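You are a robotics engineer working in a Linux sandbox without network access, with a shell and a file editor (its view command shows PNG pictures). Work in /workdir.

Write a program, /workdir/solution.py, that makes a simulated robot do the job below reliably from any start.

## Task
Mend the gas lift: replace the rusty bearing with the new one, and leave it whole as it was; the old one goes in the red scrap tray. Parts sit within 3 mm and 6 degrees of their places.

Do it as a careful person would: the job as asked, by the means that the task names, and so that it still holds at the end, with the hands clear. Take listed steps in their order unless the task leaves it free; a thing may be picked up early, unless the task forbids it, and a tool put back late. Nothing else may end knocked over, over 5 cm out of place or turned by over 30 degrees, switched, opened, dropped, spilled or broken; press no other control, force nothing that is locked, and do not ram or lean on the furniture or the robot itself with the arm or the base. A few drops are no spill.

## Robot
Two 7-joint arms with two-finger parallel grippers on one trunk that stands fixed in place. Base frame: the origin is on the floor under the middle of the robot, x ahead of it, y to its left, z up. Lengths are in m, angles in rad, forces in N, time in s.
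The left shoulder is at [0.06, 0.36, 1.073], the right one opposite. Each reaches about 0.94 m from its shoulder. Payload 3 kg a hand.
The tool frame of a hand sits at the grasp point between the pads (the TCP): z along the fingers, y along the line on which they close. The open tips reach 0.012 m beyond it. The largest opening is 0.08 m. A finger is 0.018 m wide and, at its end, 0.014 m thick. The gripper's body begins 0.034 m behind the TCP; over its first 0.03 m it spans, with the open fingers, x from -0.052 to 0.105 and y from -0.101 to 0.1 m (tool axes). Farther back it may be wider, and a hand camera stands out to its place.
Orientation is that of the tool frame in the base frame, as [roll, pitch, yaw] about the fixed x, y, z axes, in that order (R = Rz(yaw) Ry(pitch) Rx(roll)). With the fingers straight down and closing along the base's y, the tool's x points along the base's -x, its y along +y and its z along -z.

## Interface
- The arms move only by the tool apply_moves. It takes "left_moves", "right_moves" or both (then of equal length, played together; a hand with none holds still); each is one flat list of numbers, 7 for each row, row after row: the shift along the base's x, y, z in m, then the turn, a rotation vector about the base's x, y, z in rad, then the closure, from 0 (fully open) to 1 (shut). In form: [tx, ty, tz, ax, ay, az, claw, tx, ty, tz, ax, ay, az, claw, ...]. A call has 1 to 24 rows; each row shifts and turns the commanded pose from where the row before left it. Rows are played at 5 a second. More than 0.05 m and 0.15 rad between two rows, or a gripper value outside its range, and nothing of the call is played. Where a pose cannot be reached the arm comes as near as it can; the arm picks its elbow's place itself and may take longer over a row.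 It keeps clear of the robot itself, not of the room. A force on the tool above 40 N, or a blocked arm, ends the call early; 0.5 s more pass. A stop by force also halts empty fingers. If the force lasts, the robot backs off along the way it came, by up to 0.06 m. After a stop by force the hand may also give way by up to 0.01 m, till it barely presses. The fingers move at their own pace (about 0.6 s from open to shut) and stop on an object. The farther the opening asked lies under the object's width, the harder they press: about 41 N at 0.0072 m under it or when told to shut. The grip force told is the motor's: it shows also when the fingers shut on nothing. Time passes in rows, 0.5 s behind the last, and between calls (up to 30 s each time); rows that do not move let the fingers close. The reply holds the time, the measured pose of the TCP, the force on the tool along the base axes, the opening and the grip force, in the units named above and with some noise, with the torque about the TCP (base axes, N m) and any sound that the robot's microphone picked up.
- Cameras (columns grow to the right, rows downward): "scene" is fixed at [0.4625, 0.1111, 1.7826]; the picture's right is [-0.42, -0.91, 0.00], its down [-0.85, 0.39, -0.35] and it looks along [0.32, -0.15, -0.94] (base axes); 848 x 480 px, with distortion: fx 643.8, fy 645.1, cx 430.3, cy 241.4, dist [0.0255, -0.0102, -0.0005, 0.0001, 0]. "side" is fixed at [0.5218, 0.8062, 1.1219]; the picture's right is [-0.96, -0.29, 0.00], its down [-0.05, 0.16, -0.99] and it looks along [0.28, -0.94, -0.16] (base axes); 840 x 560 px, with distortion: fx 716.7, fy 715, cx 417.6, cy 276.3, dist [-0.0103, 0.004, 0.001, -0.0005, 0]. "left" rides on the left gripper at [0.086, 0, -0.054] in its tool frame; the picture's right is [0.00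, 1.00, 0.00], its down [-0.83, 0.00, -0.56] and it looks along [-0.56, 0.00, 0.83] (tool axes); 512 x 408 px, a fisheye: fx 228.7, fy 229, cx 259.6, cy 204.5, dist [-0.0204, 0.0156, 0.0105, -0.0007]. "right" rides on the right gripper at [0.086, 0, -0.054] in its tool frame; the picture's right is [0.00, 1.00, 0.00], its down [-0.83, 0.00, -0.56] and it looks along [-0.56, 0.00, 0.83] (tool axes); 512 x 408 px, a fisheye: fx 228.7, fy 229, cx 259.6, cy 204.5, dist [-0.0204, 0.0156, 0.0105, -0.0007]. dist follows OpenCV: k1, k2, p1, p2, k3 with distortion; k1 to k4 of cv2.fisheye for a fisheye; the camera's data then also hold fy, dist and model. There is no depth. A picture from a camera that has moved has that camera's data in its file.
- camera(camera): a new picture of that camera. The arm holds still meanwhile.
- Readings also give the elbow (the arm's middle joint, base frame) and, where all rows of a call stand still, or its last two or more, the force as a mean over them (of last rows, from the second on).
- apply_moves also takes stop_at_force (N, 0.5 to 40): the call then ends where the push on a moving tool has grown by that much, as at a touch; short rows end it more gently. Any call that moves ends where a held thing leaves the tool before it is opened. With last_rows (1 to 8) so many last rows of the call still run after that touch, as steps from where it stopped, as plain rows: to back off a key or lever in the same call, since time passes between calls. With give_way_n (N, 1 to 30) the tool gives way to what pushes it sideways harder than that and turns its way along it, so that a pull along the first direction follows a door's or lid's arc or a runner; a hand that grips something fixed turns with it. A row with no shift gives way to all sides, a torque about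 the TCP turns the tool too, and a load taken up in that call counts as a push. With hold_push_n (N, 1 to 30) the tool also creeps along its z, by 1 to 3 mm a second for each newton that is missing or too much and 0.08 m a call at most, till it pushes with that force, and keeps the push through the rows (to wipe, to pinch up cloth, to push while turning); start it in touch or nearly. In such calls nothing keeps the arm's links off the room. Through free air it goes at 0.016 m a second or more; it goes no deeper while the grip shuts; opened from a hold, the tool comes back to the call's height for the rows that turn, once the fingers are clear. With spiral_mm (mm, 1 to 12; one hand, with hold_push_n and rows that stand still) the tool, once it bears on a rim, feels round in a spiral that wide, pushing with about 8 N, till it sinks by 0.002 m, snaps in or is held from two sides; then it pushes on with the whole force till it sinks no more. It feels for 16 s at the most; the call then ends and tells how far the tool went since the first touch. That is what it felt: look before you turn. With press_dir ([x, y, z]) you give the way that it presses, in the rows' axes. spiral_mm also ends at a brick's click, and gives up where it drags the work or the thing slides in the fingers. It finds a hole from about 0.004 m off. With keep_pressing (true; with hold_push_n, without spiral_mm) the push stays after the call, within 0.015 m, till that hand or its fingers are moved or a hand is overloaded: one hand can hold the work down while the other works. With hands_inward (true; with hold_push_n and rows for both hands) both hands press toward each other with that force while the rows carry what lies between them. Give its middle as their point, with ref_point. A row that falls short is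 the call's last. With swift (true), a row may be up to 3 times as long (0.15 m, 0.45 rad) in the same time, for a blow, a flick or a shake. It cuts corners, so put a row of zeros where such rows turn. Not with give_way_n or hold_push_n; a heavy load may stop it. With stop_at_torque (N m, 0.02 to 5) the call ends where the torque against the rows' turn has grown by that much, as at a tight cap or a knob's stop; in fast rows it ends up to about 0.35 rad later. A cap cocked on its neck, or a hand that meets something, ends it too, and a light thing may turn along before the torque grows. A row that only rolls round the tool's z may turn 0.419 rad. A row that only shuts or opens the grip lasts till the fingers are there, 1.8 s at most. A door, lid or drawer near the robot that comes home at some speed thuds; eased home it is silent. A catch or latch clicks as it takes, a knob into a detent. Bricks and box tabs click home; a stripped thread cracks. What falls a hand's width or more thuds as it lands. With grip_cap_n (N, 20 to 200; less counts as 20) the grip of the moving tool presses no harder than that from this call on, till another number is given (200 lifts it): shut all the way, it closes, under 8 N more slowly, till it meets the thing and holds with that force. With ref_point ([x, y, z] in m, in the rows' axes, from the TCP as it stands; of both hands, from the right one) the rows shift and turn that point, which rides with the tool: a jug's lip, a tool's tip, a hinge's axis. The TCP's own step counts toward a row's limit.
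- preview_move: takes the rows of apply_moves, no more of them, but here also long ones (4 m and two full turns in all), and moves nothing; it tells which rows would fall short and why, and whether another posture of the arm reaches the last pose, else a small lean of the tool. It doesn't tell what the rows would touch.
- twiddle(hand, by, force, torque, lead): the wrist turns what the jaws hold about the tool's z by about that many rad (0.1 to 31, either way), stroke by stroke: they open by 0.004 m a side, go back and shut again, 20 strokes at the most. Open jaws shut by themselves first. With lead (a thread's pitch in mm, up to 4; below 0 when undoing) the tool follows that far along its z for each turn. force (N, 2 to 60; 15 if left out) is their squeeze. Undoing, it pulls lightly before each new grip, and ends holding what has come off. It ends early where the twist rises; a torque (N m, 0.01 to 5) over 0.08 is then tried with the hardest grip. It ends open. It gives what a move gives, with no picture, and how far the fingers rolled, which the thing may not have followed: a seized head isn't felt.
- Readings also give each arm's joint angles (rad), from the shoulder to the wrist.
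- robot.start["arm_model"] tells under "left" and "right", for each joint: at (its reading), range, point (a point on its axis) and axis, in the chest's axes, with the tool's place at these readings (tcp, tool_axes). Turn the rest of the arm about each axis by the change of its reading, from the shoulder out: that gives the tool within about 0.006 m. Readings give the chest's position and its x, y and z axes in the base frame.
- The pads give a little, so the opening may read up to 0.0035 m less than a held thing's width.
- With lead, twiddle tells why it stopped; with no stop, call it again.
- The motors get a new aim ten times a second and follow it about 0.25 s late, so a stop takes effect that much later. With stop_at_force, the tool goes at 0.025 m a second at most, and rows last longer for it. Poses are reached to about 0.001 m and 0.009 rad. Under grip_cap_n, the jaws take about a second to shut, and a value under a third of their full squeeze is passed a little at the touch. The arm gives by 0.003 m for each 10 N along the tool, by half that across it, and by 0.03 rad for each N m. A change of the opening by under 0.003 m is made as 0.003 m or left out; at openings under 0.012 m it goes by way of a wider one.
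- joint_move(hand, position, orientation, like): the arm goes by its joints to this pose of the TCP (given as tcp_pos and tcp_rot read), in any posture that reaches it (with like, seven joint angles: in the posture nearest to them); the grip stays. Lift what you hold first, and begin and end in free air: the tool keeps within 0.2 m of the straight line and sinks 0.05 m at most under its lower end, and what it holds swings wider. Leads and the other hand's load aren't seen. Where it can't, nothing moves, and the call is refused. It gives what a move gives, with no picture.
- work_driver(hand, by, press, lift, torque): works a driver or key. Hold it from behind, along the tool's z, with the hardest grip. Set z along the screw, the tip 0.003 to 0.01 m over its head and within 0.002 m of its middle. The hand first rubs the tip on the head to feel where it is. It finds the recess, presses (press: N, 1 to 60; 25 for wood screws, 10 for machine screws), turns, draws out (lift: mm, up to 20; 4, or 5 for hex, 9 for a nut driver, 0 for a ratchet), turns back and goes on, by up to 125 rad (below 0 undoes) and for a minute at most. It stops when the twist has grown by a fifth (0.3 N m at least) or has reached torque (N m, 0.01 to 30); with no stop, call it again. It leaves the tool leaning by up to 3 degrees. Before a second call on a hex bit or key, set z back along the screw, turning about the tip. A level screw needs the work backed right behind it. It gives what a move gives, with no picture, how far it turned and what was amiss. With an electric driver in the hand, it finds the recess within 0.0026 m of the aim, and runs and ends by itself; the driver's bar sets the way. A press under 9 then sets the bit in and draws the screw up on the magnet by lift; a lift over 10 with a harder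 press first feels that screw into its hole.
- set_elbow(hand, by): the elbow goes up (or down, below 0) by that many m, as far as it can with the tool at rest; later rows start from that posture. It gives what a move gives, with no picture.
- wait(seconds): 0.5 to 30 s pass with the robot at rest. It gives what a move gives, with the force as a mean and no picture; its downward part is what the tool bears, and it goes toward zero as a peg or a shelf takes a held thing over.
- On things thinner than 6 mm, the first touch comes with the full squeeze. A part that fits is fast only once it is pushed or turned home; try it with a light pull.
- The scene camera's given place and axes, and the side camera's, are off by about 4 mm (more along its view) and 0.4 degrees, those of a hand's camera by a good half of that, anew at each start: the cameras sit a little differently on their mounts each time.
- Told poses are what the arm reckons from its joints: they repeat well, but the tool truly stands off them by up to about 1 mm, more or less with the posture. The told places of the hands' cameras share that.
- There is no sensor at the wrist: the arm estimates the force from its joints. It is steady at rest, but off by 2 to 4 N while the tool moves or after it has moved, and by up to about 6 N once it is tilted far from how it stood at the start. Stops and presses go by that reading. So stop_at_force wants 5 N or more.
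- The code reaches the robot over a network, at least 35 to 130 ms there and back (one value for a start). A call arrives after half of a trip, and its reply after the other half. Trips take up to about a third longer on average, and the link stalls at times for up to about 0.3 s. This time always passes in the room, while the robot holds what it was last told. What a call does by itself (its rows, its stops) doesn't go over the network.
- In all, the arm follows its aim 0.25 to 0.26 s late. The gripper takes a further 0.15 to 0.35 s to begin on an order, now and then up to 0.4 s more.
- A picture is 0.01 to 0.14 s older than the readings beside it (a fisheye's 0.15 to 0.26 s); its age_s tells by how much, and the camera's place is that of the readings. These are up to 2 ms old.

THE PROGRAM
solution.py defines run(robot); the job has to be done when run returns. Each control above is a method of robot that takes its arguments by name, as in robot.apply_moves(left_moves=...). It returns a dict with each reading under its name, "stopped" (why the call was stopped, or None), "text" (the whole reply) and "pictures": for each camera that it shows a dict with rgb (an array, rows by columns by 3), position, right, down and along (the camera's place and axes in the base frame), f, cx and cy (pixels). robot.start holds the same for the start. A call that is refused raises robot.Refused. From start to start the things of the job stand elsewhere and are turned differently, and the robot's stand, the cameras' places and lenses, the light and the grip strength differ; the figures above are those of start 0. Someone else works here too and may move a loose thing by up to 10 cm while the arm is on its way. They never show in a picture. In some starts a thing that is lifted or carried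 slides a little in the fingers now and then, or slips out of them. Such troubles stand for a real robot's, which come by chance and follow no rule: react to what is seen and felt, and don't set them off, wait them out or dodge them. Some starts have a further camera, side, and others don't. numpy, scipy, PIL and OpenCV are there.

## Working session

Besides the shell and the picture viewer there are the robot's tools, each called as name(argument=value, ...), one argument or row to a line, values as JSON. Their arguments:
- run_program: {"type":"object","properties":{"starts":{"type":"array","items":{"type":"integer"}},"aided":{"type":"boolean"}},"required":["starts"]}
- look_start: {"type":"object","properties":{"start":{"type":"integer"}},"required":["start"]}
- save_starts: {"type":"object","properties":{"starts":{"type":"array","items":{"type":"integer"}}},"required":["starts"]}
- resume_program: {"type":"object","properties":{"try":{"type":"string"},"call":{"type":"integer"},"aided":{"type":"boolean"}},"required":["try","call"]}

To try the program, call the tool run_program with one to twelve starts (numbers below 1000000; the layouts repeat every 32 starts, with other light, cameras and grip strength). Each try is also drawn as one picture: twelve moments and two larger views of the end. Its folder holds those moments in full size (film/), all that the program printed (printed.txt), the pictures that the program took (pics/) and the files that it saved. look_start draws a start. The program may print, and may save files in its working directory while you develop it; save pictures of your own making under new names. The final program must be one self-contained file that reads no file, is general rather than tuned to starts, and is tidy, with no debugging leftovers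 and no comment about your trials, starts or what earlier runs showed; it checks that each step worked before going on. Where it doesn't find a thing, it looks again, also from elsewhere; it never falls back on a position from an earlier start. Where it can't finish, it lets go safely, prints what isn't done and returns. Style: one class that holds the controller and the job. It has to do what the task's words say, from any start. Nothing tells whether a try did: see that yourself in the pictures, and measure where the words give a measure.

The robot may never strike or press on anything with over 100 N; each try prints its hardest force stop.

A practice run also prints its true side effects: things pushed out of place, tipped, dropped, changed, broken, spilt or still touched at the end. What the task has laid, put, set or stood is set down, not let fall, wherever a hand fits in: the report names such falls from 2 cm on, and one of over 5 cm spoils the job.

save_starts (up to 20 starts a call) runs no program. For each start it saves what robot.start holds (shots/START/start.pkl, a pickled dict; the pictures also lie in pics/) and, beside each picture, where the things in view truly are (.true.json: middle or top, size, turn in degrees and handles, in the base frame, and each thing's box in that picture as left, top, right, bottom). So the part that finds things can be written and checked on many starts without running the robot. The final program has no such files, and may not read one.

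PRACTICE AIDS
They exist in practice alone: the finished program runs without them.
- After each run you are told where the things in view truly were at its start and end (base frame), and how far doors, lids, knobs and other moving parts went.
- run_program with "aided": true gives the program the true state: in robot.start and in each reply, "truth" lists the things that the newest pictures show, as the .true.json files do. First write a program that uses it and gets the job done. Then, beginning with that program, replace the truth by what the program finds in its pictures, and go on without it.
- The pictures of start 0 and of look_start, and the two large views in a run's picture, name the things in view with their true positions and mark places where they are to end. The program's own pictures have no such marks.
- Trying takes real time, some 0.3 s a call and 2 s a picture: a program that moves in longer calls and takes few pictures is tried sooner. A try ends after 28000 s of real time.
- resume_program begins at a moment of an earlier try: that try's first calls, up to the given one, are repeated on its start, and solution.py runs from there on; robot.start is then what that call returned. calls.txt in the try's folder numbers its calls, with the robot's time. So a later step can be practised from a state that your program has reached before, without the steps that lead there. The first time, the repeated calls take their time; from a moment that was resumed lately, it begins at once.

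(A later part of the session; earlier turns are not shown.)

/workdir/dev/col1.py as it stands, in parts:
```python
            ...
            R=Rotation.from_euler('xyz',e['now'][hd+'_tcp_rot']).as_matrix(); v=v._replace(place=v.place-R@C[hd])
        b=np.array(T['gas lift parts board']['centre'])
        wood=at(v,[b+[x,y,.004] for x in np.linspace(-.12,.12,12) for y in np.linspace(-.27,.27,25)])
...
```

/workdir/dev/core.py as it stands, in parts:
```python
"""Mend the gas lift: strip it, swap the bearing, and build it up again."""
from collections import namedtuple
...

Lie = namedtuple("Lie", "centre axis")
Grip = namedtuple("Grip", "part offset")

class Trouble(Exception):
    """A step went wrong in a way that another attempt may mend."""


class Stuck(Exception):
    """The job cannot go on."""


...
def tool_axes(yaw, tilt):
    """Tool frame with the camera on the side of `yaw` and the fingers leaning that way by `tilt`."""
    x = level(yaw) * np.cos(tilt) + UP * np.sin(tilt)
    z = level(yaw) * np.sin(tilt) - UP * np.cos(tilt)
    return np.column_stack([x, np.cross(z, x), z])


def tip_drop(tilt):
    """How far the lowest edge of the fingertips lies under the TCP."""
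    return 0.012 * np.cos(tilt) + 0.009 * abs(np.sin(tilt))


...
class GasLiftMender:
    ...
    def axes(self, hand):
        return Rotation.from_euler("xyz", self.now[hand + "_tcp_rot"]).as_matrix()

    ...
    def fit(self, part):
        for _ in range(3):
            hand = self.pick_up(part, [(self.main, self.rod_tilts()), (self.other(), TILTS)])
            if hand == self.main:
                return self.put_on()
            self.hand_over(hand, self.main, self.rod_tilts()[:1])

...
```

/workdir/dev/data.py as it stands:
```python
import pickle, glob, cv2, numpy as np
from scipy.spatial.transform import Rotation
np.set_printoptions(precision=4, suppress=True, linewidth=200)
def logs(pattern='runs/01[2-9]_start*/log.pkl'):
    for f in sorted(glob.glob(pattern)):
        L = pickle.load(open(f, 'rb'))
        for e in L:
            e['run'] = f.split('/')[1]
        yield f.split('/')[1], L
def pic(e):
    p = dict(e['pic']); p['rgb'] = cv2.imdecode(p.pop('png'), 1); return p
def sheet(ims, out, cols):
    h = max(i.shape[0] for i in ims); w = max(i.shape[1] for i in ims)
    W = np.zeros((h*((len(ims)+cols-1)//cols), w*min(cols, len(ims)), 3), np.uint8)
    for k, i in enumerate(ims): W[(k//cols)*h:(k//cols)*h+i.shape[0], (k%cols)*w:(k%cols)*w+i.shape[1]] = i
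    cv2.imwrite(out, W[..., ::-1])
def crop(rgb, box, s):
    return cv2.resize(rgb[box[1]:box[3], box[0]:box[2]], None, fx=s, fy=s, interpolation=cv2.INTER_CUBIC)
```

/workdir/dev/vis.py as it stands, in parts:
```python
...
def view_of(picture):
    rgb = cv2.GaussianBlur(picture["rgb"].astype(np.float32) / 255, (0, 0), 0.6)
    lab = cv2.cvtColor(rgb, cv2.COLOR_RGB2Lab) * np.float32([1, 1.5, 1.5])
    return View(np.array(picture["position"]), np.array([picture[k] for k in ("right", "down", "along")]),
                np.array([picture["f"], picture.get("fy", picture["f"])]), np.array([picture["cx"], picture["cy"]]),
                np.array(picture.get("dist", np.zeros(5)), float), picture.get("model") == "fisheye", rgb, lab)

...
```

View /workdir/v/a.png

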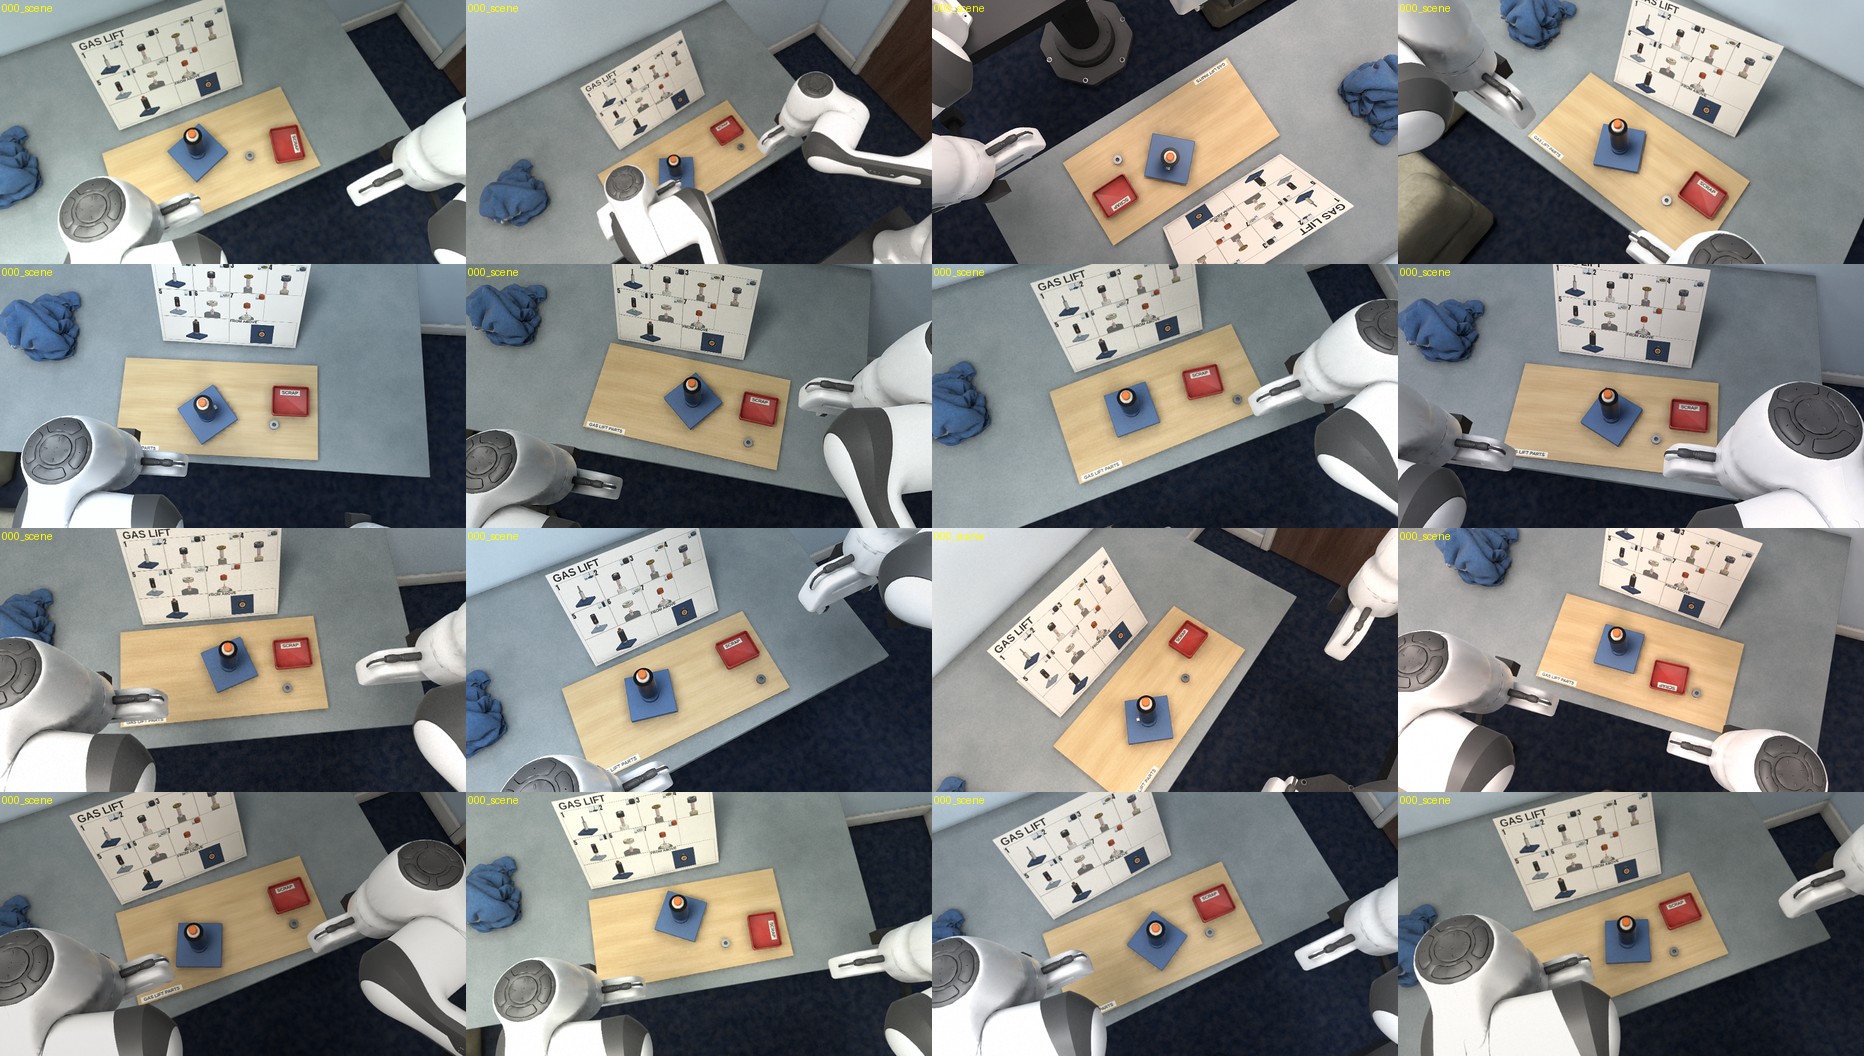

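```bash
cd /workdir; sed -i "s/b=np.array(T\['gas lift parts board'\]\['centre'\])/b=np.array(L[-1]['truth']['gas lift parts board']['centre'])/" dev/col1.py; python3 dev/col1.py
```

```text
base               87 med [-0.32  0.49 -0.48] min [-0.36  0.45 -0.63] max [-0.2   0.54 -0.25]
base scene         10 med [-0.36  0.52 -0.37] min [-0.39  0.47 -0.42] max [-0.3   0.54 -0.32]
cap                104 med [ 0.34 -0.2  -0.07] min [-0.18 -0.29 -1.94] max [0.53 0.37 0.18]
cap on             19 med [ 0.38 -0.19 -0.24] min [ 0.2  -0.3  -0.78] max [ 0.49 -0.06 -0.11]
column             36 med [-0.16  0.38 -1.69] min [-0.19  0.34 -2.26] max [-0.04  0.42 -1.46]
column on          15 med [-0.15  0.38 -2.2 ] min [-0.18  0.34 -2.38] max [-0.04  0.4  -1.85]
new bearing        76 med [-0.14  0.26 -0.32] min [-0.18  0.16 -0.79] max [-0.06  0.3   0.43]
new bearing on     9 med [-0.15  0.29 -0.55] min [-0.17  0.27 -0.93] max [-0.13  0.29 -0.16]
rusty bearing      69 med [ 0.32 -0.11 -0.64] min [ 0.29 -0.2  -1.29] max [ 0.49 -0.04 -0.34]
rusty bearing on   10 med [ 0.27 -0.1  -1.24] min [ 0.26 -0.12 -1.33] max [ 0.29 -0.08 -0.99]
table              164 med [-0.18  0.27 -0.01] min [-0.21  0.23 -0.41] max [-0.09  0.28  0.31]
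table scene        10 med [-0.18  0.26 -0.16] min [-0.19  0.26 -0.2 ] max [-0.16  0.27 -0.11]
tray               108 med [ 0.82  0.17 -0.57] min [ 0.41  0.14 -0.68] max [ 0.94  0.21 -0.06]
tray scene         10 med [ 0.64  0.2  -0.5 ] min [ 0.57  0.17 -0.64] max [ 0.8   0.2  -0.43]
washer             36 med [-0.13  0.22  0.16] min [-0.19  0.19 -0.04] max [-0.03  0.28  0.53]
washer on          12 med [-0.14  0.2  -0.13] min [-0.14  0.18 -0.31] max [-0.11  0.22 -0.03]
wood l             177 med [ 0.13 -0.26 -0.44] min [ 0.06 -0.34 -0.92] max [ 0.21 -0.18 -0.13]
wood s             10 med [ 0.14 -0.27 -0.28] min [ 0.08 -0.29 -0.37] max [ 0.18 -0.21 -0.25]
```

```bash
cd /workdir; mkdir -p src; cat > src/a_head.py <<'E'
"""Mend the gas lift: strip it, swap the bearing, and build it up again."""
import itertools
from collections import namedtuple

import cv2
import numpy as np
from scipy.spatial.transform import Rotation

# Sizes are in m. "seat" is the height of a part's underside over the board when it is on the
# rod; "tips" is how far over that underside the fingertips take it.
Part = namedtuple("Part", "name colour radius height hole seat tips")
CAP = Part("cap", "orange", 0.0100, 0.016, 0.0, 0.164, 0.0008)
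WASHER = Part("washer", "grey", 0.0155, 0.008, 0.0055, 0.155, 0.0008)
COLUMN = Part("column", "black", 0.0247, 0.105, 0.0055, 0.050, 0.080)
OLD = Part("rusty bearing", "brown", 0.0130, 0.012, 0.0055, 0.138, 0.0015)
NEW = Part("new bearing", "grey", 0.0130, 0.012, 0.0055, 0.138, 0.0012)
MENDED = [NEW, COLUMN, WASHER, CAP]
CAP_CHAMFER = 0.0015
ROD_TOP = 0.171
BOARD = np.array([0.60, 0.29, 0.009])
BASE = np.array([0.13, 0.13, 0.020])
TRAY = np.array([0.11, 0.09, 0.022])
TRAY_FLOOR = 0.004

# Lower and upper bounds of log(red / green), log(blue / green) and log(brightness), less the wood's.
COLOURS = {"wood": ([-0.09, -0.12, -0.9], [0.12, 0.11, 0.7]),
           "orange": ([0.17, -0.60, -0.9], [0.80, 0.02, 0.7]),
           "brown": ([0.14, -0.40, -1.8], [0.70, 0.06, -0.1]),
           "red": ([0.28, 0.07, -1.8], [1.50, 0.45, 0.5]),
           "blue": ([-0.70, 0.40, -1.2], [-0.19, 0.90, 0.3]),
           "grey": ([-0.26, 0.13, -1.3], [0.02, 0.40, 1.2]),
           "black": ([-0.40, 0.10, -9.0], [0.10, 0.60, -1.1])}

UP = np.array([0.0, 0.0, 1.0])
SIDE = {"left": 1, "right": -1}
MAX_OPENING = 0.08
TILTS = np.radians([15, 22, 29])
HOVER = 0.043

View = namedtuple("View", "place axes focal middle dist fisheye lab tints")
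Lie = namedtuple("Lie", "centre axis")
Box = namedtuple("Box", "centre yaw")
Grip = namedtuple("Grip", "part offset")


class Trouble(Exception):
    """A step went wrong in a way that another attempt may mend."""


class Stuck(Exception):
    """The job cannot go on."""


# ---- geometry ----

def level(angle):
    return np.array([np.cos(angle), np.sin(angle), 0.0])


def unit(vector):
    return vector / np.linalg.norm(vector, axis=-1, keepdims=True)


def apart(first, second):
    """Horizontal distance."""
    return np.linalg.norm(first[..., :2] - second[..., :2], axis=-1)


def tool_axes(yaw, tilt):
    """Tool frame with the camera on the side of `yaw` and the fingers leaning that way by `tilt`."""
    x = level(yaw) * np.cos(tilt) + UP * np.sin(tilt)
    z = level(yaw) * np.sin(tilt) - UP * np.cos(tilt)
    return np.column_stack([x, np.cross(z, x), z])


def tip_drop(tilt):
    """How far the lowest edge of the fingertips lies under the TCP."""
    return 0.012 * np.cos(tilt) + 0.009 * abs(np.sin(tilt))


def raised(pose, by):
    return pose + [0, 0, by, 0, 0]


def circle(centre, axis, radius, count=40):
    first = unit(np.cross(axis, [0.6, 0.3, 0.2]))
    angles = np.linspace(0, 2 * np.pi, count, endpoint=False)[:, None]
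    return centre + radius * (np.cos(angles) * first + np.sin(angles) * np.cross(axis, first))


def box_grid(box, size, step):
    """A level grid of points over a box's footprint."""
    xs, ys = (np.linspace(-s / 2, s / 2, int(round(s / step)) + 1) for s in size[:2])
    return box.centre + xs[:, None, None] * level(box.yaw) + ys[None, :, None] * level(box.yaw + np.pi / 2)


def depth_inside(box, size, points):
    """How far points lie inside a box's footprint; below 0 outside."""
    offsets = (points - box.centre) @ np.column_stack([level(box.yaw), level(box.yaw + np.pi / 2)])
    return (size[:2] / 2 - np.abs(offsets)).min(-1)


# ---- pictures ----

def view_of(picture):
    rgb = cv2.GaussianBlur(picture["rgb"].astype(np.float32) / 255, (0, 0), 0.6)
    logs = np.log(rgb + 0.02)
    return View(place=np.array(picture["position"]), axes=np.array([picture[k] for k in ("right", "down", "along")]),
                focal=np.array([picture["f"], picture.get("fy", picture["f"])]),
                middle=np.array([picture["cx"], picture["cy"]]), dist=np.array(picture.get("dist", np.zeros(5))),
                fisheye=picture.get("model") == "fisheye",
                lab=cv2.cvtColor(rgb, cv2.COLOR_RGB2Lab) * np.float32([1, 1.5, 1.5]),
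                tints=np.dstack([logs[..., 0] - logs[..., 1], logs[..., 2] - logs[..., 1], logs.mean(2)]))


def project(view, points):
    x, y, z = np.moveaxis((points - view.place) @ view.axes.T, -1, 0)
    k = view.dist
    if view.fisheye:
        across = np.hypot(x, y) + 1e-12
        angle = np.arctan2(across, z)
        scale = angle * np.polyval([k[3], k[2], k[1], k[0], 1], angle ** 2) / across
        u, v = x * scale, y * scale
    else:
        x, y = np.clip([x, y] / np.maximum(z, 0.01), -1.5, 1.5)
        square = x * x + y * y
        scale = np.polyval([k[4], k[1], k[0], 1], square)
        u = x * scale + 2 * k[2] * x * y + k[3] * (square + 2 * x * x)
        v = y * scale + 2 * k[3] * x * y + k[2] * (square + 2 * y * y)
    return np.stack([u, v], -1) * view.focal + view.middle


def in_sight(view, points):
    """Which points are in the picture; for a hand's camera, in its round field and ahead of the fingers."""
    pixels = project(view, points)
    inside = ((pixels > 2) & (pixels < np.array(view.lab.shape[1::-1]) - 3)).all(-1)
    if view.fisheye:
        angles = (pixels - view.middle) / view.focal
        inside &= (np.linalg.norm(angles, axis=-1) < 1.07) & (angles[..., 1] < 0.25)
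    return inside


def sample(image, pixels):
    x, y = np.float32(np.moveaxis(pixels, -1, 0))
    return cv2.remap(image, np.atleast_2d(x), np.atleast_2d(y), cv2.INTER_LINEAR,
                     borderMode=cv2.BORDER_REPLICATE).reshape(*x.shape, -1)


def tints_at(view, points):
    return sample(view.tints, project(view, points))


def coloured(tints, colour):
    low, high = COLOURS[colour]
    return ((tints > low) & (tints < high)).all(-1)


def along_sight(view, point, height):
    """Where the line of sight to a point passes a height."""
    return view.place + (point - view.place) * (height - view.place[2]) / (point[2] - view.place[2])


def blobs(mask):
    """The connected patches of a mask, the largest first."""
    mask = cv2.morphologyEx(np.uint8(mask), cv2.MORPH_OPEN, np.ones((2, 2), np.uint8), anchor=(0, 0)) & mask
    _, labels, stats, _ = cv2.connectedComponentsWithStats(mask)
    return [labels == i for i in 1 + np.argsort(-stats[1:, cv2.CC_STAT_AREA])[:4]]


def rectangle_round(points):
    """The smallest box round level points, with its yaw along the longer side, and its sides."""
    middle, sides, degrees = cv2.minAreaRect(np.float32(points[:, :2] * 1000))
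    yaw = (np.radians(degrees) + (sides[1] > sides[0]) * np.pi / 2) % np.pi
    return Box(np.r_[np.array(middle) / 1000, points[0, 2]], yaw), np.sort(sides)[::-1] / 1000


# An outline is (points, directions of the edge there, which of them show).

def line_outline(start, end, count, shown=True):
    return np.linspace(start, end, count), np.tile(unit(np.subtract(end, start)), (count, 1)), np.full(count, shown)


def joined(outlines):
    return [np.concatenate(column) for column in zip(*outlines)]


def box_outline(box, size):
    corners = box_grid(box, size, size[:2].min())[[0, -1, -1, 0, 0], [0, 0, -1, -1, 0]]
    return joined([line_outline(0.88 * a + 0.12 * b, 0.12 * a + 0.88 * b, 14) for a, b in zip(corners, corners[1:])])


def part_outline(eye, part, lie):
    centre, axis = lie
    ends = np.array([part.height / 2 - CAP_CHAMFER * (part is CAP), -part.height / 2])
    outward = circle(np.zeros(3), axis, 1.0)
    around = np.cross(axis, outward)
    edges = []
    for end in ends:
        rim = centre + end * axis + part.radius * outward
        open_to_eye = (eye - rim[0]) @ axis * np.sign(end) > 0
        edges.append((rim, around, open_to_eye | (((eye - rim) * outward).sum(1) > 0.003)))
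        hole = part.hole or 0.005 * (end < 0)
        edges.append((centre + end * axis + hole * outward[::2], around[::2], np.full(20, open_to_eye and hole > 0)))
    sight = eye - centre - ((eye - centre) @ axis) * axis
    share = min(part.radius / np.linalg.norm(sight), 1)
    for side in (1, -1):
        foot = centre + part.radius * (share * unit(sight) + side * np.sqrt(1 - share ** 2) * np.cross(axis, unit(sight)))
        edges.append(line_outline(*(foot + 0.8 * end * axis for end in ends), int(part.height / 0.004), share < 0.7))
    return joined(edges)


def pads_outline(opening):
    """The edges of the two finger pads that a hand's camera sees, in tool axes."""
    edges = []
    for side in (1, -1):
        for start, end, count in [([9, 2, 10.5], [9, 8.3, 10.5], 6), ([9, 9.3, 8.5], [9, 9.3, -2], 8),
                                  ([5, 8.4, -4], [-6, 8.4, -4], 5), ([-9, 7.2, -4], [-9, 1.8, -4], 5)]:
            ends = (np.array([start, end]) / 1000 + [0, opening / 2, 0]) * [1, side, 1]
            edges.append(line_outline(*ends[::side], count))
    return joined(edges)


def match(view, outline, spans, dark_inside=False):
    """Finds the parameters, about 0 +- spans, with which outline(parameters) lies on the picture's edges.

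    Gives them with the share of the outline that has an edge under it.
    """
    spans = np.array(spans, float)
    params = np.zeros(len(spans))
    for coarse in (True, False, False):
        points, directions, shown = outline(params)
        pixels = project(view, points[shown])
        along = unit(project(view, (points + 1e-4 * directions)[shown]) - pixels)
        normals = np.column_stack([along[:, 1], -along[:, 0]])
        nudged = [project(view, outline(params + 0.01 * span)[0][shown]) for span in np.diag(spans)]
        slopes = 100 * ((nudged - pixels) * normals).sum(2).T
        width = 8 + coarse * int(np.abs(slopes).sum(1).max() * 4)
        offsets = np.arange(-width - 3, width + 4) / 4
        colours = sample(view.lab, pixels[:, None] + offsets[:, None] * normals[:, None])
        steps, offsets = colours[:, 6:] - colours[:, :-6], offsets[3:-3]
        strength = np.maximum(steps[..., 0], 0) if dark_inside else np.linalg.norm(steps, axis=2)
        rows = np.arange(len(pixels))
        if coarse:
            counts = np.clip(np.abs(slopes).max(0) / 0.8, 1, 30000 ** (1 / len(spans)) / 2).astype(int)
            grid = np.array(list(itertools.product(*(np.linspace(-1, 1, 2 * n + 1) for n in counts))))
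            votes = np.tanh(strength / 14)[rows, np.rint(grid @ slopes.T * 4).astype(int) + width].mean(1)
            params += grid[np.argmax(votes - 0.02 * (grid ** 2).mean(1))] * spans
            continue
        peak = np.argmax(strength * np.exp(-(offsets / 2.5) ** 2), axis=1)
        near = np.exp(-((offsets - offsets[peak, None]) / 0.8) ** 2) * strength ** 4 + 1e-9
        misses = (near * offsets).sum(1) / near.sum(1)
        trust = np.tanh(strength[rows, peak] / 10) ** 2
        change = np.zeros(len(spans))
        for _ in range(6):
            weighted = slopes.T * trust / (1 + ((misses - slopes @ change) / 0.5) ** 2)
            change = np.linalg.solve(weighted @ slopes + np.eye(len(spans)), weighted @ misses)
        params += change * spans
    return params, float(np.mean(trust * np.exp(-((misses - slopes @ change) / 0.9) ** 2)))


def match_box(view, box, size, spans):
    """Fits the top of a box; spans are for x, y, z and yaw."""
    def moved(params):
        return Box(box.centre + params[:3], box.yaw + params[3])
    params, score = match(view, lambda params: box_outline(moved(params), size), spans)
    return moved(params), score


def find_board(view, near):
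    """The top of the wooden board, searched at the height of a point near it, or None."""
    points = box_grid(Box(near, 0), [0.9, 1.6], 0.004)
    tints = tints_at(view, points)
    yellowness = tints[..., 0] - tints[..., 1]
    for blob in blobs(in_sight(view, points) & (yellowness > 0.22) & (yellowness < 0.62) & (tints[..., 2] > -1.1)):
        box, sides = rectangle_round(points[blob])
        scales = BOARD[:2] / np.maximum(sides, 0.01)
        if abs(scales[0] / scales[1] - 1) < 0.08 and 0.6 < scales[0] < 1.6:
            box = Box(view.place + (box.centre - view.place) * scales[0], box.yaw)
            box, score = match_box(view, box, BOARD, [0.008, 0.008, 0.015, 0.02])
            if score > 0.4:
                return box
    return None


def find_box(view, board, size, colour):
    """The top of the lift's base or of the tray, on or at the board, or None."""
    points = box_grid(Box(board.centre + UP * size[2], board.yaw), BOARD[:2] + 0.08, 0.002)
    for blob in blobs(in_sight(view, points) & coloured(tints_at(view, points), colour)):
        box, sides = rectangle_round(points[blob])
        if (np.abs(sides - size[:2] - 0.005) < 0.022).all():
            fits = [match_box(view, Box(box.centre, box.yaw + turn), size, [0.012, 0.012, 0.003, 0.12])
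                    for turn in (0, np.pi / 2)]
            box, score = max(fits, key=lambda fit: fit[1])
            if score > 0.35:
                return box
    return None


def against_wood(view, board):
    """The view with its tints counted from those of the board's wood."""
    points = box_grid(board, BOARD[:2] - 0.02, 0.01)
    tints = tints_at(view, points)[in_sight(view, points)]
    wood = tints[np.abs(tints[:, 0] - tints[:, 1] - 0.4) < 0.2]
    if len(wood) < 15:
        raise Trouble("the board is not in the picture")
    return view._replace(tints=view.tints - np.float32(np.median(wood, axis=0)))

E
cat > dev/t1.py <<'E'
import sys,time,json; sys.path.insert(0,'dev')
from data import *
exec(open('src/a_head.py').read())
def err(b,t,per,top): 
    if b is None: return 'NONE'.ljust(28)
    c=np.array(t.get('centre',t.get('top'))); c[2]=top
    return ('%5.1f %5.1f %5.1f y%5.1f'%(*((b.centre-c)*1000),(np.degrees(b.yaw)-t['yaw']+per/2)%per-per/2)).ljust(28)
def test(name,v,T,near):
    b=find_board(v,near)
    if b is None: print(name,'no board'); return
    v=against_wood(v,b)
    g=lambda n:T.get(n,dict(centre=[9,9,9],yaw=0))
    print(name,err(b,g('gas lift parts board'),180,.749),err(find_box(v,b,BASE,'blue'),g('clamped gas cylinder'),90,.769),err(find_box(v,b,TRAY,'red'),g('red scrap tray'),180,.771))
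if __name__=='__main__':
  for r,L in logs():
    test(r,view_of(pic(L[0])),L[-1]['truth']|L[1]['truth'],np.array([.75,0,.8]))
  for i in range(32):
    S=pickle.load(open(f'shots/{i}/start.pkl','rb')); T={}
    for f in glob.glob(f'shots/{i}/pics/*.true.json'):
        j=json.load(open(f)); T.update({t['name']:t for t in (j if isinstance(j,list) else j['things'])})
    test('shot%d'%i,view_of(S['pictures']['scene']),T,np.array([.75,0,.8]))
  print(time.process_time())
E
python3 dev/t1.py
```

```text
012_start1 -12.3   9.4  -1.7 y -0.2     -14.9  10.5   1.0 y -0.2     -16.3  13.1   2.1 y -0.3    
012_start2  -4.8  -7.3  -5.0 y  0.5      -4.4  -6.6  -3.4 y  0.5      -3.6  -6.2  -2.1 y  0.4    
013_start10   7.2   3.5  -9.1 y  0.0       5.0   5.3  -6.0 y  0.4       4.0   9.2  -1.4 y -0.1    
013_start3  -0.2   3.1  -2.6 y -0.1       0.2   3.3  -2.1 y -0.2      -0.6   2.9  -1.4 y -0.1    
013_start4  -7.9  -4.0   3.2 y -0.0      -8.3  -3.8   6.2 y -0.1     -10.0  -2.2   9.5 y -0.0    
013_start5  -0.8   8.1   1.3 y -0.8      -2.9   7.4   5.1 y  0.1      -4.6   8.3   4.9 y -0.8    
013_start6  -2.1   5.4  -0.2 y -0.1      -4.5   4.0   5.9 y  0.1      -5.3   7.4   7.1 y -0.0    
013_start7 -10.2  -7.7  -3.6 y -0.9     -13.1  -7.5   2.8 y -0.4     -18.4  -7.0   3.4 y -0.7    
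013_start8  -5.5   1.9   1.4 y  0.2      -7.5   1.3   4.2 y  0.5      -8.7   4.5  10.2 y  0.1    
013_start9  -4.9   5.6  -2.9 y -0.6      -5.1   4.1  -0.0 y -0.0     -10.7   9.3   6.0 y -0.9    
shot0 -8228.1 -8943.6 748.0 y 88.0  -0.3   2.1   2.5 y -0.0      -3.0   6.3   5.1 y -0.3    
shot1 -8295.5 -8895.6 747.8 y-89.2 -12.3   9.3  -0.6 y -0.3     -16.7  13.5   2.7 y -0.3    
shot2 -8263.8 -8954.3 744.0 y-88.5  -4.3  -6.6  -3.3 y  0.5      -3.7  -6.2  -2.0 y  0.4    
shot3 -8230.2 -8900.9 746.4 y 87.9  -3.8   1.4  -1.4 y -0.0      -1.5   3.0   0.9 y -0.2    
shot4 -8294.0 -8786.1 752.2 y-89.0  -8.4  -3.8   6.3 y -0.1     -10.2  -2.1   9.5 y  0.2    
shot5 -8257.8 -8854.9 750.3 y 87.2  -2.7   7.4   4.7 y  0.0      -4.5   8.3   4.9 y -0.7    
shot6 -8202.1 -8949.6 749.0 y-88.1  -4.6   4.0   6.1 y  0.2      -4.9   7.0   4.9 y -0.1    
shot7 -8285.2 -8908.6 745.3 y-88.9 -13.0  -7.5   2.7 y -0.3     -17.4  -7.2   1.4 y -0.7    
shot8 -8250.6 -8919.1 750.5 y-89.8  -7.4   1.3   4.1 y  0.5      -9.1   4.1   7.6 y  0.1    
shot9 -8257.9 -8926.5 746.0 y 88.4  -8.3   5.0  -0.6 y -0.0     -13.5   9.4   5.9 y -0.6    
shot10 -8154.9 -8862.5 739.9 y 89.0   4.9   5.3  -5.8 y  0.4       4.2   7.5  -4.6 y -0.0    
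shot11 -8263.3 -8933.2 740.6 y 88.8   2.1  -2.6  -2.5 y -0.1       2.6  -1.7  -6.6 y -0.7    
shot12 -8265.7 -9036.3 751.8 y 86.8  -2.9  -1.2   7.3 y  0.6      -2.4   3.3  11.8 y  0.7    
shot13 -8208.8 -8878.7 752.6 y-89.1  -0.8   3.1   7.6 y -0.1      -1.7   5.9   9.7 y -0.2    
shot14 -8278.0 -9003.2 742.5 y 87.6   2.1  -2.5  -2.1 y  0.2       0.0   0.9  -0.2 y -0.3    
shot15 -8232.6 -8912.4 707.7 y-89.2  10.1  -3.1 -34.3 y -0.1      13.3  -8.7 -46.8 y -0.3    
shot16 -8240.9 -8851.4 746.7 y-89.9 NONE                          -0.7   1.4   2.5 y  0.4    
shot17 -8205.3 -8895.7 743.9 y 89.6   4.5   3.4  -2.7 y -0.3       3.7   4.5  -5.9 y -0.1    
shot18 -8273.0 -8915.4 749.2 y-89.0  -3.2  -2.1   1.1 y  0.2      -2.7   0.1   6.5 y -0.1    
shot19 no board
shot20 -8230.0 -8964.6 750.3 y 89.4  -8.3   2.7   4.2 y -0.2      -7.1   6.3   5.4 y -0.0    
shot21 -8227.1 -8833.1 749.9 y-88.9 -12.3   5.5   2.3 y -0.5     -10.9   6.0  -0.9 y  0.1    
shot22 -8268.5 -8941.1 759.5 y 89.6  -4.0  -1.8  16.6 y  0.8      -2.5  -0.4  12.1 y  0.4    
shot23 -8261.4 -8868.0 750.1 y-86.9  -1.3   2.6   2.8 y -0.6      -3.2   5.5   4.9 y  0.1    
shot24 -8267.8 -8933.4 736.6 y 88.6  -3.2   2.8  -9.0 y  0.7      -2.6   3.5 -13.2 y  0.6    
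shot25 -8259.8 -9000.9 743.9 y-87.8  -0.5  -2.9   1.0 y  0.6      -0.7  -1.4  -3.6 y  0.4    
shot26 -8256.0 -8877.0 751.7 y-89.0   0.4  -7.1   5.3 y -0.2      -0.5  -5.8   7.8 y -0.1    
shot27 -8256.1 -8906.7 752.2 y-89.0   0.3  -1.3   8.3 y  0.3       0.2   1.8  10.0 y -0.0    
shot28 -8253.0 -8997.6 748.7 y-87.6  -2.9   0.2   4.8 y  0.8       2.6  -1.9  -0.9 y  0.7    
shot29 -8257.7 -8902.5 758.9 y-89.9   1.1  -1.8  14.4 y -0.1      -1.8   1.3  19.8 y -0.1    
shot30 -8254.4 -8931.5 749.8 y-89.9  -2.0   1.3   4.8 y  0.2      -5.9   4.3   9.9 y  0.1    
shot31 -8209.4 -8909.1 744.0 y-89.2  10.4  -1.6   2.0 y -0.1       7.9   1.3   3.9 y -0.0    
6.925854581
```

```bash
cd /workdir; python3 - <<'E'
s=open('src/a_head.py').read()
s=s.replace('''"place axes focal middle dist fisheye lab tints")''','''"place axes focal middle dist fisheye brim lab tints")''')
s=s.replace('''                fisheye=picture.get("model") == "fisheye",
''','''                fisheye=picture.get("model") == "fisheye", brim=FINGERTIP_ANGLE,
''')
s=s.replace("HOVER = 0.043\n","HOVER = 0.043\nFINGERTIP_ANGLE = 0.25\n")
s=s.replace('''for a hand's camera, in its round field and ahead of the fingers."""''','''for a hand's camera, in its round field and over its brim."""''')
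s=s.replace("(angles[..., 1] < 0.25)","(angles[..., 1] < view.brim)")
s=s.replace('''        pixels = project(view, points[shown])
        along = unit(''','''        whole, shown = shown.sum(), shown & in_sight(view, points)
        if shown.sum() < 0.4 * whole:
            return params, 0.0
        pixels = project(view, points[shown])
        along = unit(''')
s+='''
def candidates(view, part, near, span):
    """Points at the height of `near` where the picture has a patch of a part's colour and size.

    Each comes with the box round its patch.
    """
    step = 0.002 if span > 0.1 else 0.001
    points = box_grid(Box(near, 0), [2 * span] * 2, step)
    tints = tints_at(view, points)
    mask = in_sight(view, points) & coloured(tints, part.colour)
    if part.colour == "grey":
        levels = np.uint8(np.clip(128 + tints * [100, 100, 60], 0, 255))
        mask &= np.abs(levels - np.int16(cv2.medianBlur(levels, int(0.035 / step) * 2 + 1))).max(2) > 7
    _, labels = cv2.connectedComponents(np.uint8(mask))
    inner, outer = (cv2.GaussianBlur(np.float32(mask), (0, 0), share * part.radius / step) for share in (0.7, 1.6))
    response = inner - 0.7 * outer
    found = []
    while response.max() > 0.12 and len(found) < 8:
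        peak = points[np.unravel_index(response.argmax(), response.shape)]
        close = apart(points, peak) < part.radius
        patch = labels == np.bincount(labels[close & mask], minlength=1).argmax()
        found.append((peak, rectangle_round(points[patch])[0]))
        response[apart(points, peak) < 1.5 * part.radius] = 0
    return found


def match_part(view, part, lie, span):
    """Fits a part that stands or lies at a known height; gives its lie and how well it fits."""
    lying = lie.axis[2] == 0

    def moved(params):
        axis = level(np.arctan2(lie.axis[1], lie.axis[0]) + params[2]) if lying else lie.axis
        return Lie(lie.centre + [params[0], params[1], 0], axis)
    params, score = match(view, lambda params: part_outline(view.place, part, moved(params)), [span, span, 0.3][:2 + lying])
    lie = moved(params)
    return lie, score * min(1.0, 2 * colour_share(view, part, lie))


def colour_share(view, part, lie):
    """How much of what should be a part's upper side has its colour."""
    if lie.axis[2] == 0:
        points = lie.centre + UP * part.radius + np.linspace(-0.45, 0.45, 24)[:, None] * part.height * lie.axis
        points = np.vstack([points + np.cross(UP, lie.axis) * part.radius * side for side in (-0.3, 0, 0.3)])
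    else:
        points = circle(lie.centre + UP * part.height / 2, UP, (part.radius + 0.005) / 2)
    return coloured(tints_at(view, points), part.colour).mean()


def find_part(view, part, near, span, ground, fallen):
    """The lies that a part may have near a point, with their scores, the best first.

    ground(point) is the height of what is under a point. Only a `fallen` part may lie on its side.
    """
    found = []
    over = part.height - 0.004
    for peak, patch in candidates(view, part, np.r_[near[:2], ground(near) + over], span):
        guesses = [(peak, over, part.height / 2, UP)]
        if fallen and part is COLUMN:
            guesses += [(patch.centre, part.radius, part.radius, side * level(patch.yaw)) for side in (1, -1)]
        elif fallen:
            turns = np.arange(12 if part is CAP else 6) * np.pi / 6
            guesses += [(peak, part.radius, part.radius, level(turn)) for turn in turns]
            guesses += [(peak, over, part.height / 2, -UP)] * (part is CAP)
        for point, seen_at, middle_at, axis in guesses:
            under = ground(along_sight(view, point, ground(point) + seen_at))
            centre = np.r_[along_sight(view, point, under + seen_at)[:2], under + middle_at]
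            found.append(match_part(view, part, Lie(centre, axis), 0.004 + part.radius / 4))
    return sorted(found, key=lambda fit: -fit[1])

'''
open('src/a_head.py','w').write(s)
E
cat > dev/lib.py <<'E'
import sys,time,json; sys.path.insert(0,'dev')
from data import *
exec(open('src/a_head.py').read())
NAMES = {CAP: 'retaining cap', WASHER: 'nylon washer', COLUMN: 'lift column', OLD: 'rusty bearing', NEW: 'new bearing'}
BYNAME={p.name:p for p in NAMES}
def rot(e): return Rotation.from_euler('xyz',e['now'][e['cam']+'_tcp_rot']).as_matrix()
def padcal(e):
    h=e['cam']; R=rot(e); v=view_of(pic(e)); v=v._replace(place=(v.place-e['now'][h+'_tcp_pos'])@R, axes=v.axes@R, brim=1)
    P,T,S=pads_outline(e['now'][h+'_gripper_width'])
    return match(v,lambda q:(P+q,T,S),[.007]*3,True)
def prep(L):
    C={}
    for e in L:
        if e['cam']!='scene' and e['cam'] not in C: C[e['cam']]=padcal(e)[0]
    t=L[-1]['truth']['gas lift parts board']; board=Box(np.r_[t['centre'][:2],.749],np.radians(t['yaw']))
    def view(e):
        v=view_of(pic(e))
        if e['cam']!='scene': v=v._replace(place=v.place-rot(e)@C[e['cam']])
        return against_wood(v,board)
    def ground_of(e):
        T=e['truth']; t=T['clamped gas cylinder']; base=Box(np.array(t['centre']),np.radians(t['yaw'])); t=T['red scrap tray']; tray=Box(np.array(t['top']),np.radians(t['yaw']))
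        return lambda p: .749+(.02 if depth_inside(base,BASE,p)>0 else .004 if depth_inside(tray,TRAY,p)>0 else 0 if depth_inside(board,BOARD,p)>0 else -.009)
    return view,ground_of,board
E
cat > dev/t2.py <<'E'
exec(open('dev/lib.py').read())
S={}
for r,L in logs():
    view,ground_of,board=prep(L)
    for e in L:
        if e['tag'] not in('loose','overview','survey','recover'): continue
        v=view(e); g=ground_of(e)
        for part in ([BYNAME[e['part']]] if e['part'] else [NEW]):
            c=np.array(e['truth'][NAMES[part]]['centre']); t0=time.process_time()
            F=find_part(v,part,c+[.01,.01,0],.15 if e['tag']=='loose' else .35,g,e['tag'] in('loose','recover'))
            tol=.004 if e['cam']!='scene' else .025
            good=[s for l,s in F if apart(l.centre,c)<tol and l.axis[2]>0]; bad=[(s,l) for l,s in F if apart(l.centre,c)>=.025]; wrong=[s for l,s in F if apart(l.centre,c)<.025 and l.axis[2]<=0]
            S.setdefault((e['tag'],part.name),[]).append([max(good+[0]),bad[0][0] if bad else 0,max(wrong+[0]),time.process_time()-t0])
            if max(good+[0])<.45 or (bad and bad[0][0]>max(good+[0])-.15): print(r,e['tag'],part.name,np.round(S[e['tag'],part.name][-1],2),c,bad[:1])
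for k,v in S.items(): v=np.array(v); print(k,len(v),'good min/med',v[:,0].min().round(2),np.median(v[:,0]).round(2),'bad max',v[:,1].max().round(2),'wrong pose med/max',np.median(v[:,2]).round(2),v[:,2].max().round(2),'margin',(v[:,0]-v[:,2]).min().round(2),'t',v[:,3].max().round(1))
E
python3 dev/t2.py
```

```text
012_start1 loose column [0.37 0.06 0.   0.12] [0.764 0.297 0.801] [(0.061004125943074514, Lie(centre=array([0.7193, 0.2908, 0.7737]), axis=array([0.1191, 0.9929, 0.    ])))]
012_start2 overview new bearing [0.   0.41 0.   0.11] [ 0.683 -0.102  0.755] [(0.40968336321673254, Lie(centre=array([1.0577, 0.2315, 0.746 ]), axis=array([0., 0., 1.])))]
012_start2 loose column [0.38 0.2  0.   0.11] [0.819 0.173 0.801] [(0.19712369075357766, Lie(centre=array([0.7703, 0.1738, 0.7737]), axis=array([-0.558 , -0.8298,  0.    ])))]
012_start2 loose column [0.35 0.1  0.   0.1 ] [0.819 0.173 0.801] [(0.09826186115044741, Lie(centre=array([0.7775, 0.1808, 0.7737]), axis=array([0.0451, 0.999 , 0.    ])))]
013_start10 loose column [0.4 0.1 0.  0.3] [0.872 0.332 0.801] [(np.float64(0.09673428656796096), Lie(centre=array([1.0783, 0.2402, 0.7647]), axis=array([ 0.974 , -0.2264,  0.    ])))]
013_start4 loose column [0.36 0.25 0.   0.29] [0.752 0.389 0.801] [(0.24994963770661088, Lie(centre=array([0.971 , 0.3058, 0.7647]), axis=array([ 0.9577, -0.2878,  0.    ])))]
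013_start5 overview new bearing [0.   0.25 0.   0.11] [ 0.65  -0.061  0.755] [(0.2508385896878225, Lie(centre=array([ 0.5702, -0.3755,  0.746 ]), axis=array([0., 0., 1.])))]
013_start5 loose column [0.36 0.19 0.   0.15] [0.828 0.274 0.801] [(0.19022378783554844, Lie(centre=array([0.7811, 0.2909, 0.7737]), axis=array([ 0.5215, -0.8533,  0.    ])))]
013_start5 loose column [0.33 0.21 0.   0.12] [0.828 0.274 0.801] [(0.20522536404146477, Lie(centre=array([0.7808, 0.2913, 0.7737]), axis=array([ 0.5132, -0.8583,  0.    ])))]
013_start6 overview new bearing [0.   0.26 0.   0.11] [ 0.718 -0.172  0.755] [(0.2618667204548779, Lie(centre=array([ 0.5735, -0.3642,  0.746 ]), axis=array([0., 0., 1.])))]
013_start6 loose column [0.27 0.39 0.   0.11] [0.852 0.286 0.801] [(0.3906005098682041, Lie(centre=array([0.8052, 0.2776, 0.7737]), axis=array([-0.4579, -0.889 ,  0.    ])))]
013_start6 loose new bearing [0.59 0.47 0.27 1.04] [ 0.718 -0.171  0.755] [(0.46732823899613246, Lie(centre=array([ 0.8272, -0.0977,  0.766 ]), axis=array([-0.8113,  0.5846,  0.    ])))]
013_start6 loose new bearing [0.61 0.49 0.29 1.11] [ 0.712 -0.01   0.755] [(0.4884797775722379, Lie(centre=array([ 0.8281, -0.1068,  0.766 ]), axis=array([-0.8761,  0.4821,  0.    ])))]
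013_start7 loose column [0.31 0.02 0.   0.1 ] [0.788 0.261 0.801] [(0.0232111840079119, Lie(centre=array([0.7414, 0.2658, 0.7737]), axis=array([0.0449, 0.999 , 0.    ])))]
013_start8 overview new bearing [0.   0.39 0.   0.11] [ 0.678 -0.108  0.755] [(0.39128895774197975, Lie(centre=array([1.0423, 0.2009, 0.746 ]), axis=array([0., 0., 1.])))]
013_start8 loose column [0.41 0.17 0.   0.11] [0.835 0.207 0.801] [(0.1676769804027054, Lie(centre=array([0.7889, 0.2029, 0.7737]), axis=array([0.4946, 0.8691, 0.    ])))]
013_start8 loose column [0.47 0.36 0.   0.09] [0.835 0.207 0.801] [(0.3572272992034705, Lie(centre=array([0.7907, 0.2014, 0.7737]), axis=array([-0.5092, -0.8606,  0.    ])))]
013_start9 loose column [0.19 0.09 0.   0.1 ] [0.822 0.289 0.801] [(0.09490442731964785, Lie(centre=array([0.7767, 0.2986, 0.7737]), axis=array([0.0292, 0.9996, 0.    ])))]
013_start9 loose column [0.35 0.1  0.   0.1 ] [0.822 0.289 0.801] [(0.09700946762913726, Lie(centre=array([0.7762, 0.298 , 0.7737]), axis=array([ 0.0118, -0.9999,  0.    ])))]
('survey', 'new bearing') 10 good min/med 0.72 0.79 bad max 0.42 wrong pose med/max 0.0 0.0 margin 0.72 t 0.2
('overview', 'new bearing') 10 good min/med 0.0 0.62 bad max 0.41 wrong pose med/max 0.0 0.0 margin 0.0 t 0.1
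('loose', 'cap') 19 good min/med 0.52 0.72 bad max 0.0 wrong pose med/max 0.56 0.61 margin 0.09 t 0.6
('loose', 'washer') 19 good min/med 0.52 0.68 bad max 0.15 wrong pose med/max 0.26 0.31 margin 0.27 t 1.2
('loose', 'column') 19 good min/med 0.19 0.38 bad max 0.39 wrong pose med/max 0.0 0.0 margin 0.19 t 0.3
('loose', 'rusty bearing') 25 good min/med 0.5 0.63 bad max 0.12 wrong pose med/max 0.29 0.35 margin 0.25 t 0.7
('loose', 'new bearing') 11 good min/med 0.55 0.64 bad max 0.49 wrong pose med/max 0.29 0.35 margin 0.3 t 1.5
('recover', 'rusty bearing') 2 good min/med 0.71 0.74 bad max 0.46 wrong pose med/max 0.43 0.45 margin 0.26 t 0.3
```

```bash
cd /workdir; cat >> dev/lib.py <<'E'
def draw(e,v,outline,size=330,pad=8):
    P,T,S=outline; S=S&in_sight(v,P); px=project(v,P[S]); al=unit(project(v,(P+1e-4*T)[S])-px); n=np.column_stack([al[:,1],-al[:,0]])
    off=np.arange(-11,12)/4; c=sample(v.lab,px[:,None]+off[:,None]*n[:,None]); st=np.linalg.norm(c[:,6:]-c[:,:-6],axis=2); o=off[3:-3]
    pk=np.argmax(st*np.exp(-(o/2.5)**2),1); near=np.exp(-((o-o[pk,None])/.8)**2)*st**4+1e-9; ms=(near*o).sum(1)/near.sum(1); tr=np.tanh(st[np.arange(len(pk)),pk]/10)**2
    lo=px.min(0)-pad; hi=px.max(0)+pad; m=(lo+hi)/2; w=(hi-lo).max()/2; s=size/(2*w)
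    A=np.array([[s,0,-(m[0]-w)*s],[0,s,-(m[1]-w)*s]]); im=cv2.warpAffine(pic(e)['rgb'] if 'pic' in e else e['rgb'],A,(size,size),flags=cv2.INTER_CUBIC)
    for p,t,r in zip(px,tr,ms):
        cv2.circle(im,tuple(np.rint(A@np.r_[p,1]).astype(int)),2 if size>300 else 1,(0,0,255) if t<.5 else (255,0,0) if abs(r)>.7 else (0,255,0),-1)
    return im
E
cat > /tmp/a.py <<'E'
exec(open('dev/lib.py').read())
ims=[]
for r,L in logs('runs/013_start[69]/log.pkl'):
    view,ground_of,board=prep(L); done=set()
    for e in L:
        if e['tag']!='loose' or e['part'] in done: continue
        done.add(e['part']); part=BYNAME[e['part']]; v=view(e); c=np.array(e['truth'][NAMES[part]]['centre'])
        l,s=match_part(v,part,Lie(c,UP),.005); ims.append(draw(e,v,part_outline(v.place,part,l))); print(part.name,round(s,2),colour_share(v,part,l))
sheet(ims,'v/a.png',5)
E
python3 /tmp/a.py
```

```text
cap 0.72 1.0
washer 0.69 1.0
column 0.29 1.0
rusty bearing 0.64 1.0
new bearing 0.58 1.0
cap 0.55 1.0
washer 0.51 1.0
column 0.21 0.975
rusty bearing 0.51 1.0
new bearing 0.55 1.0
```

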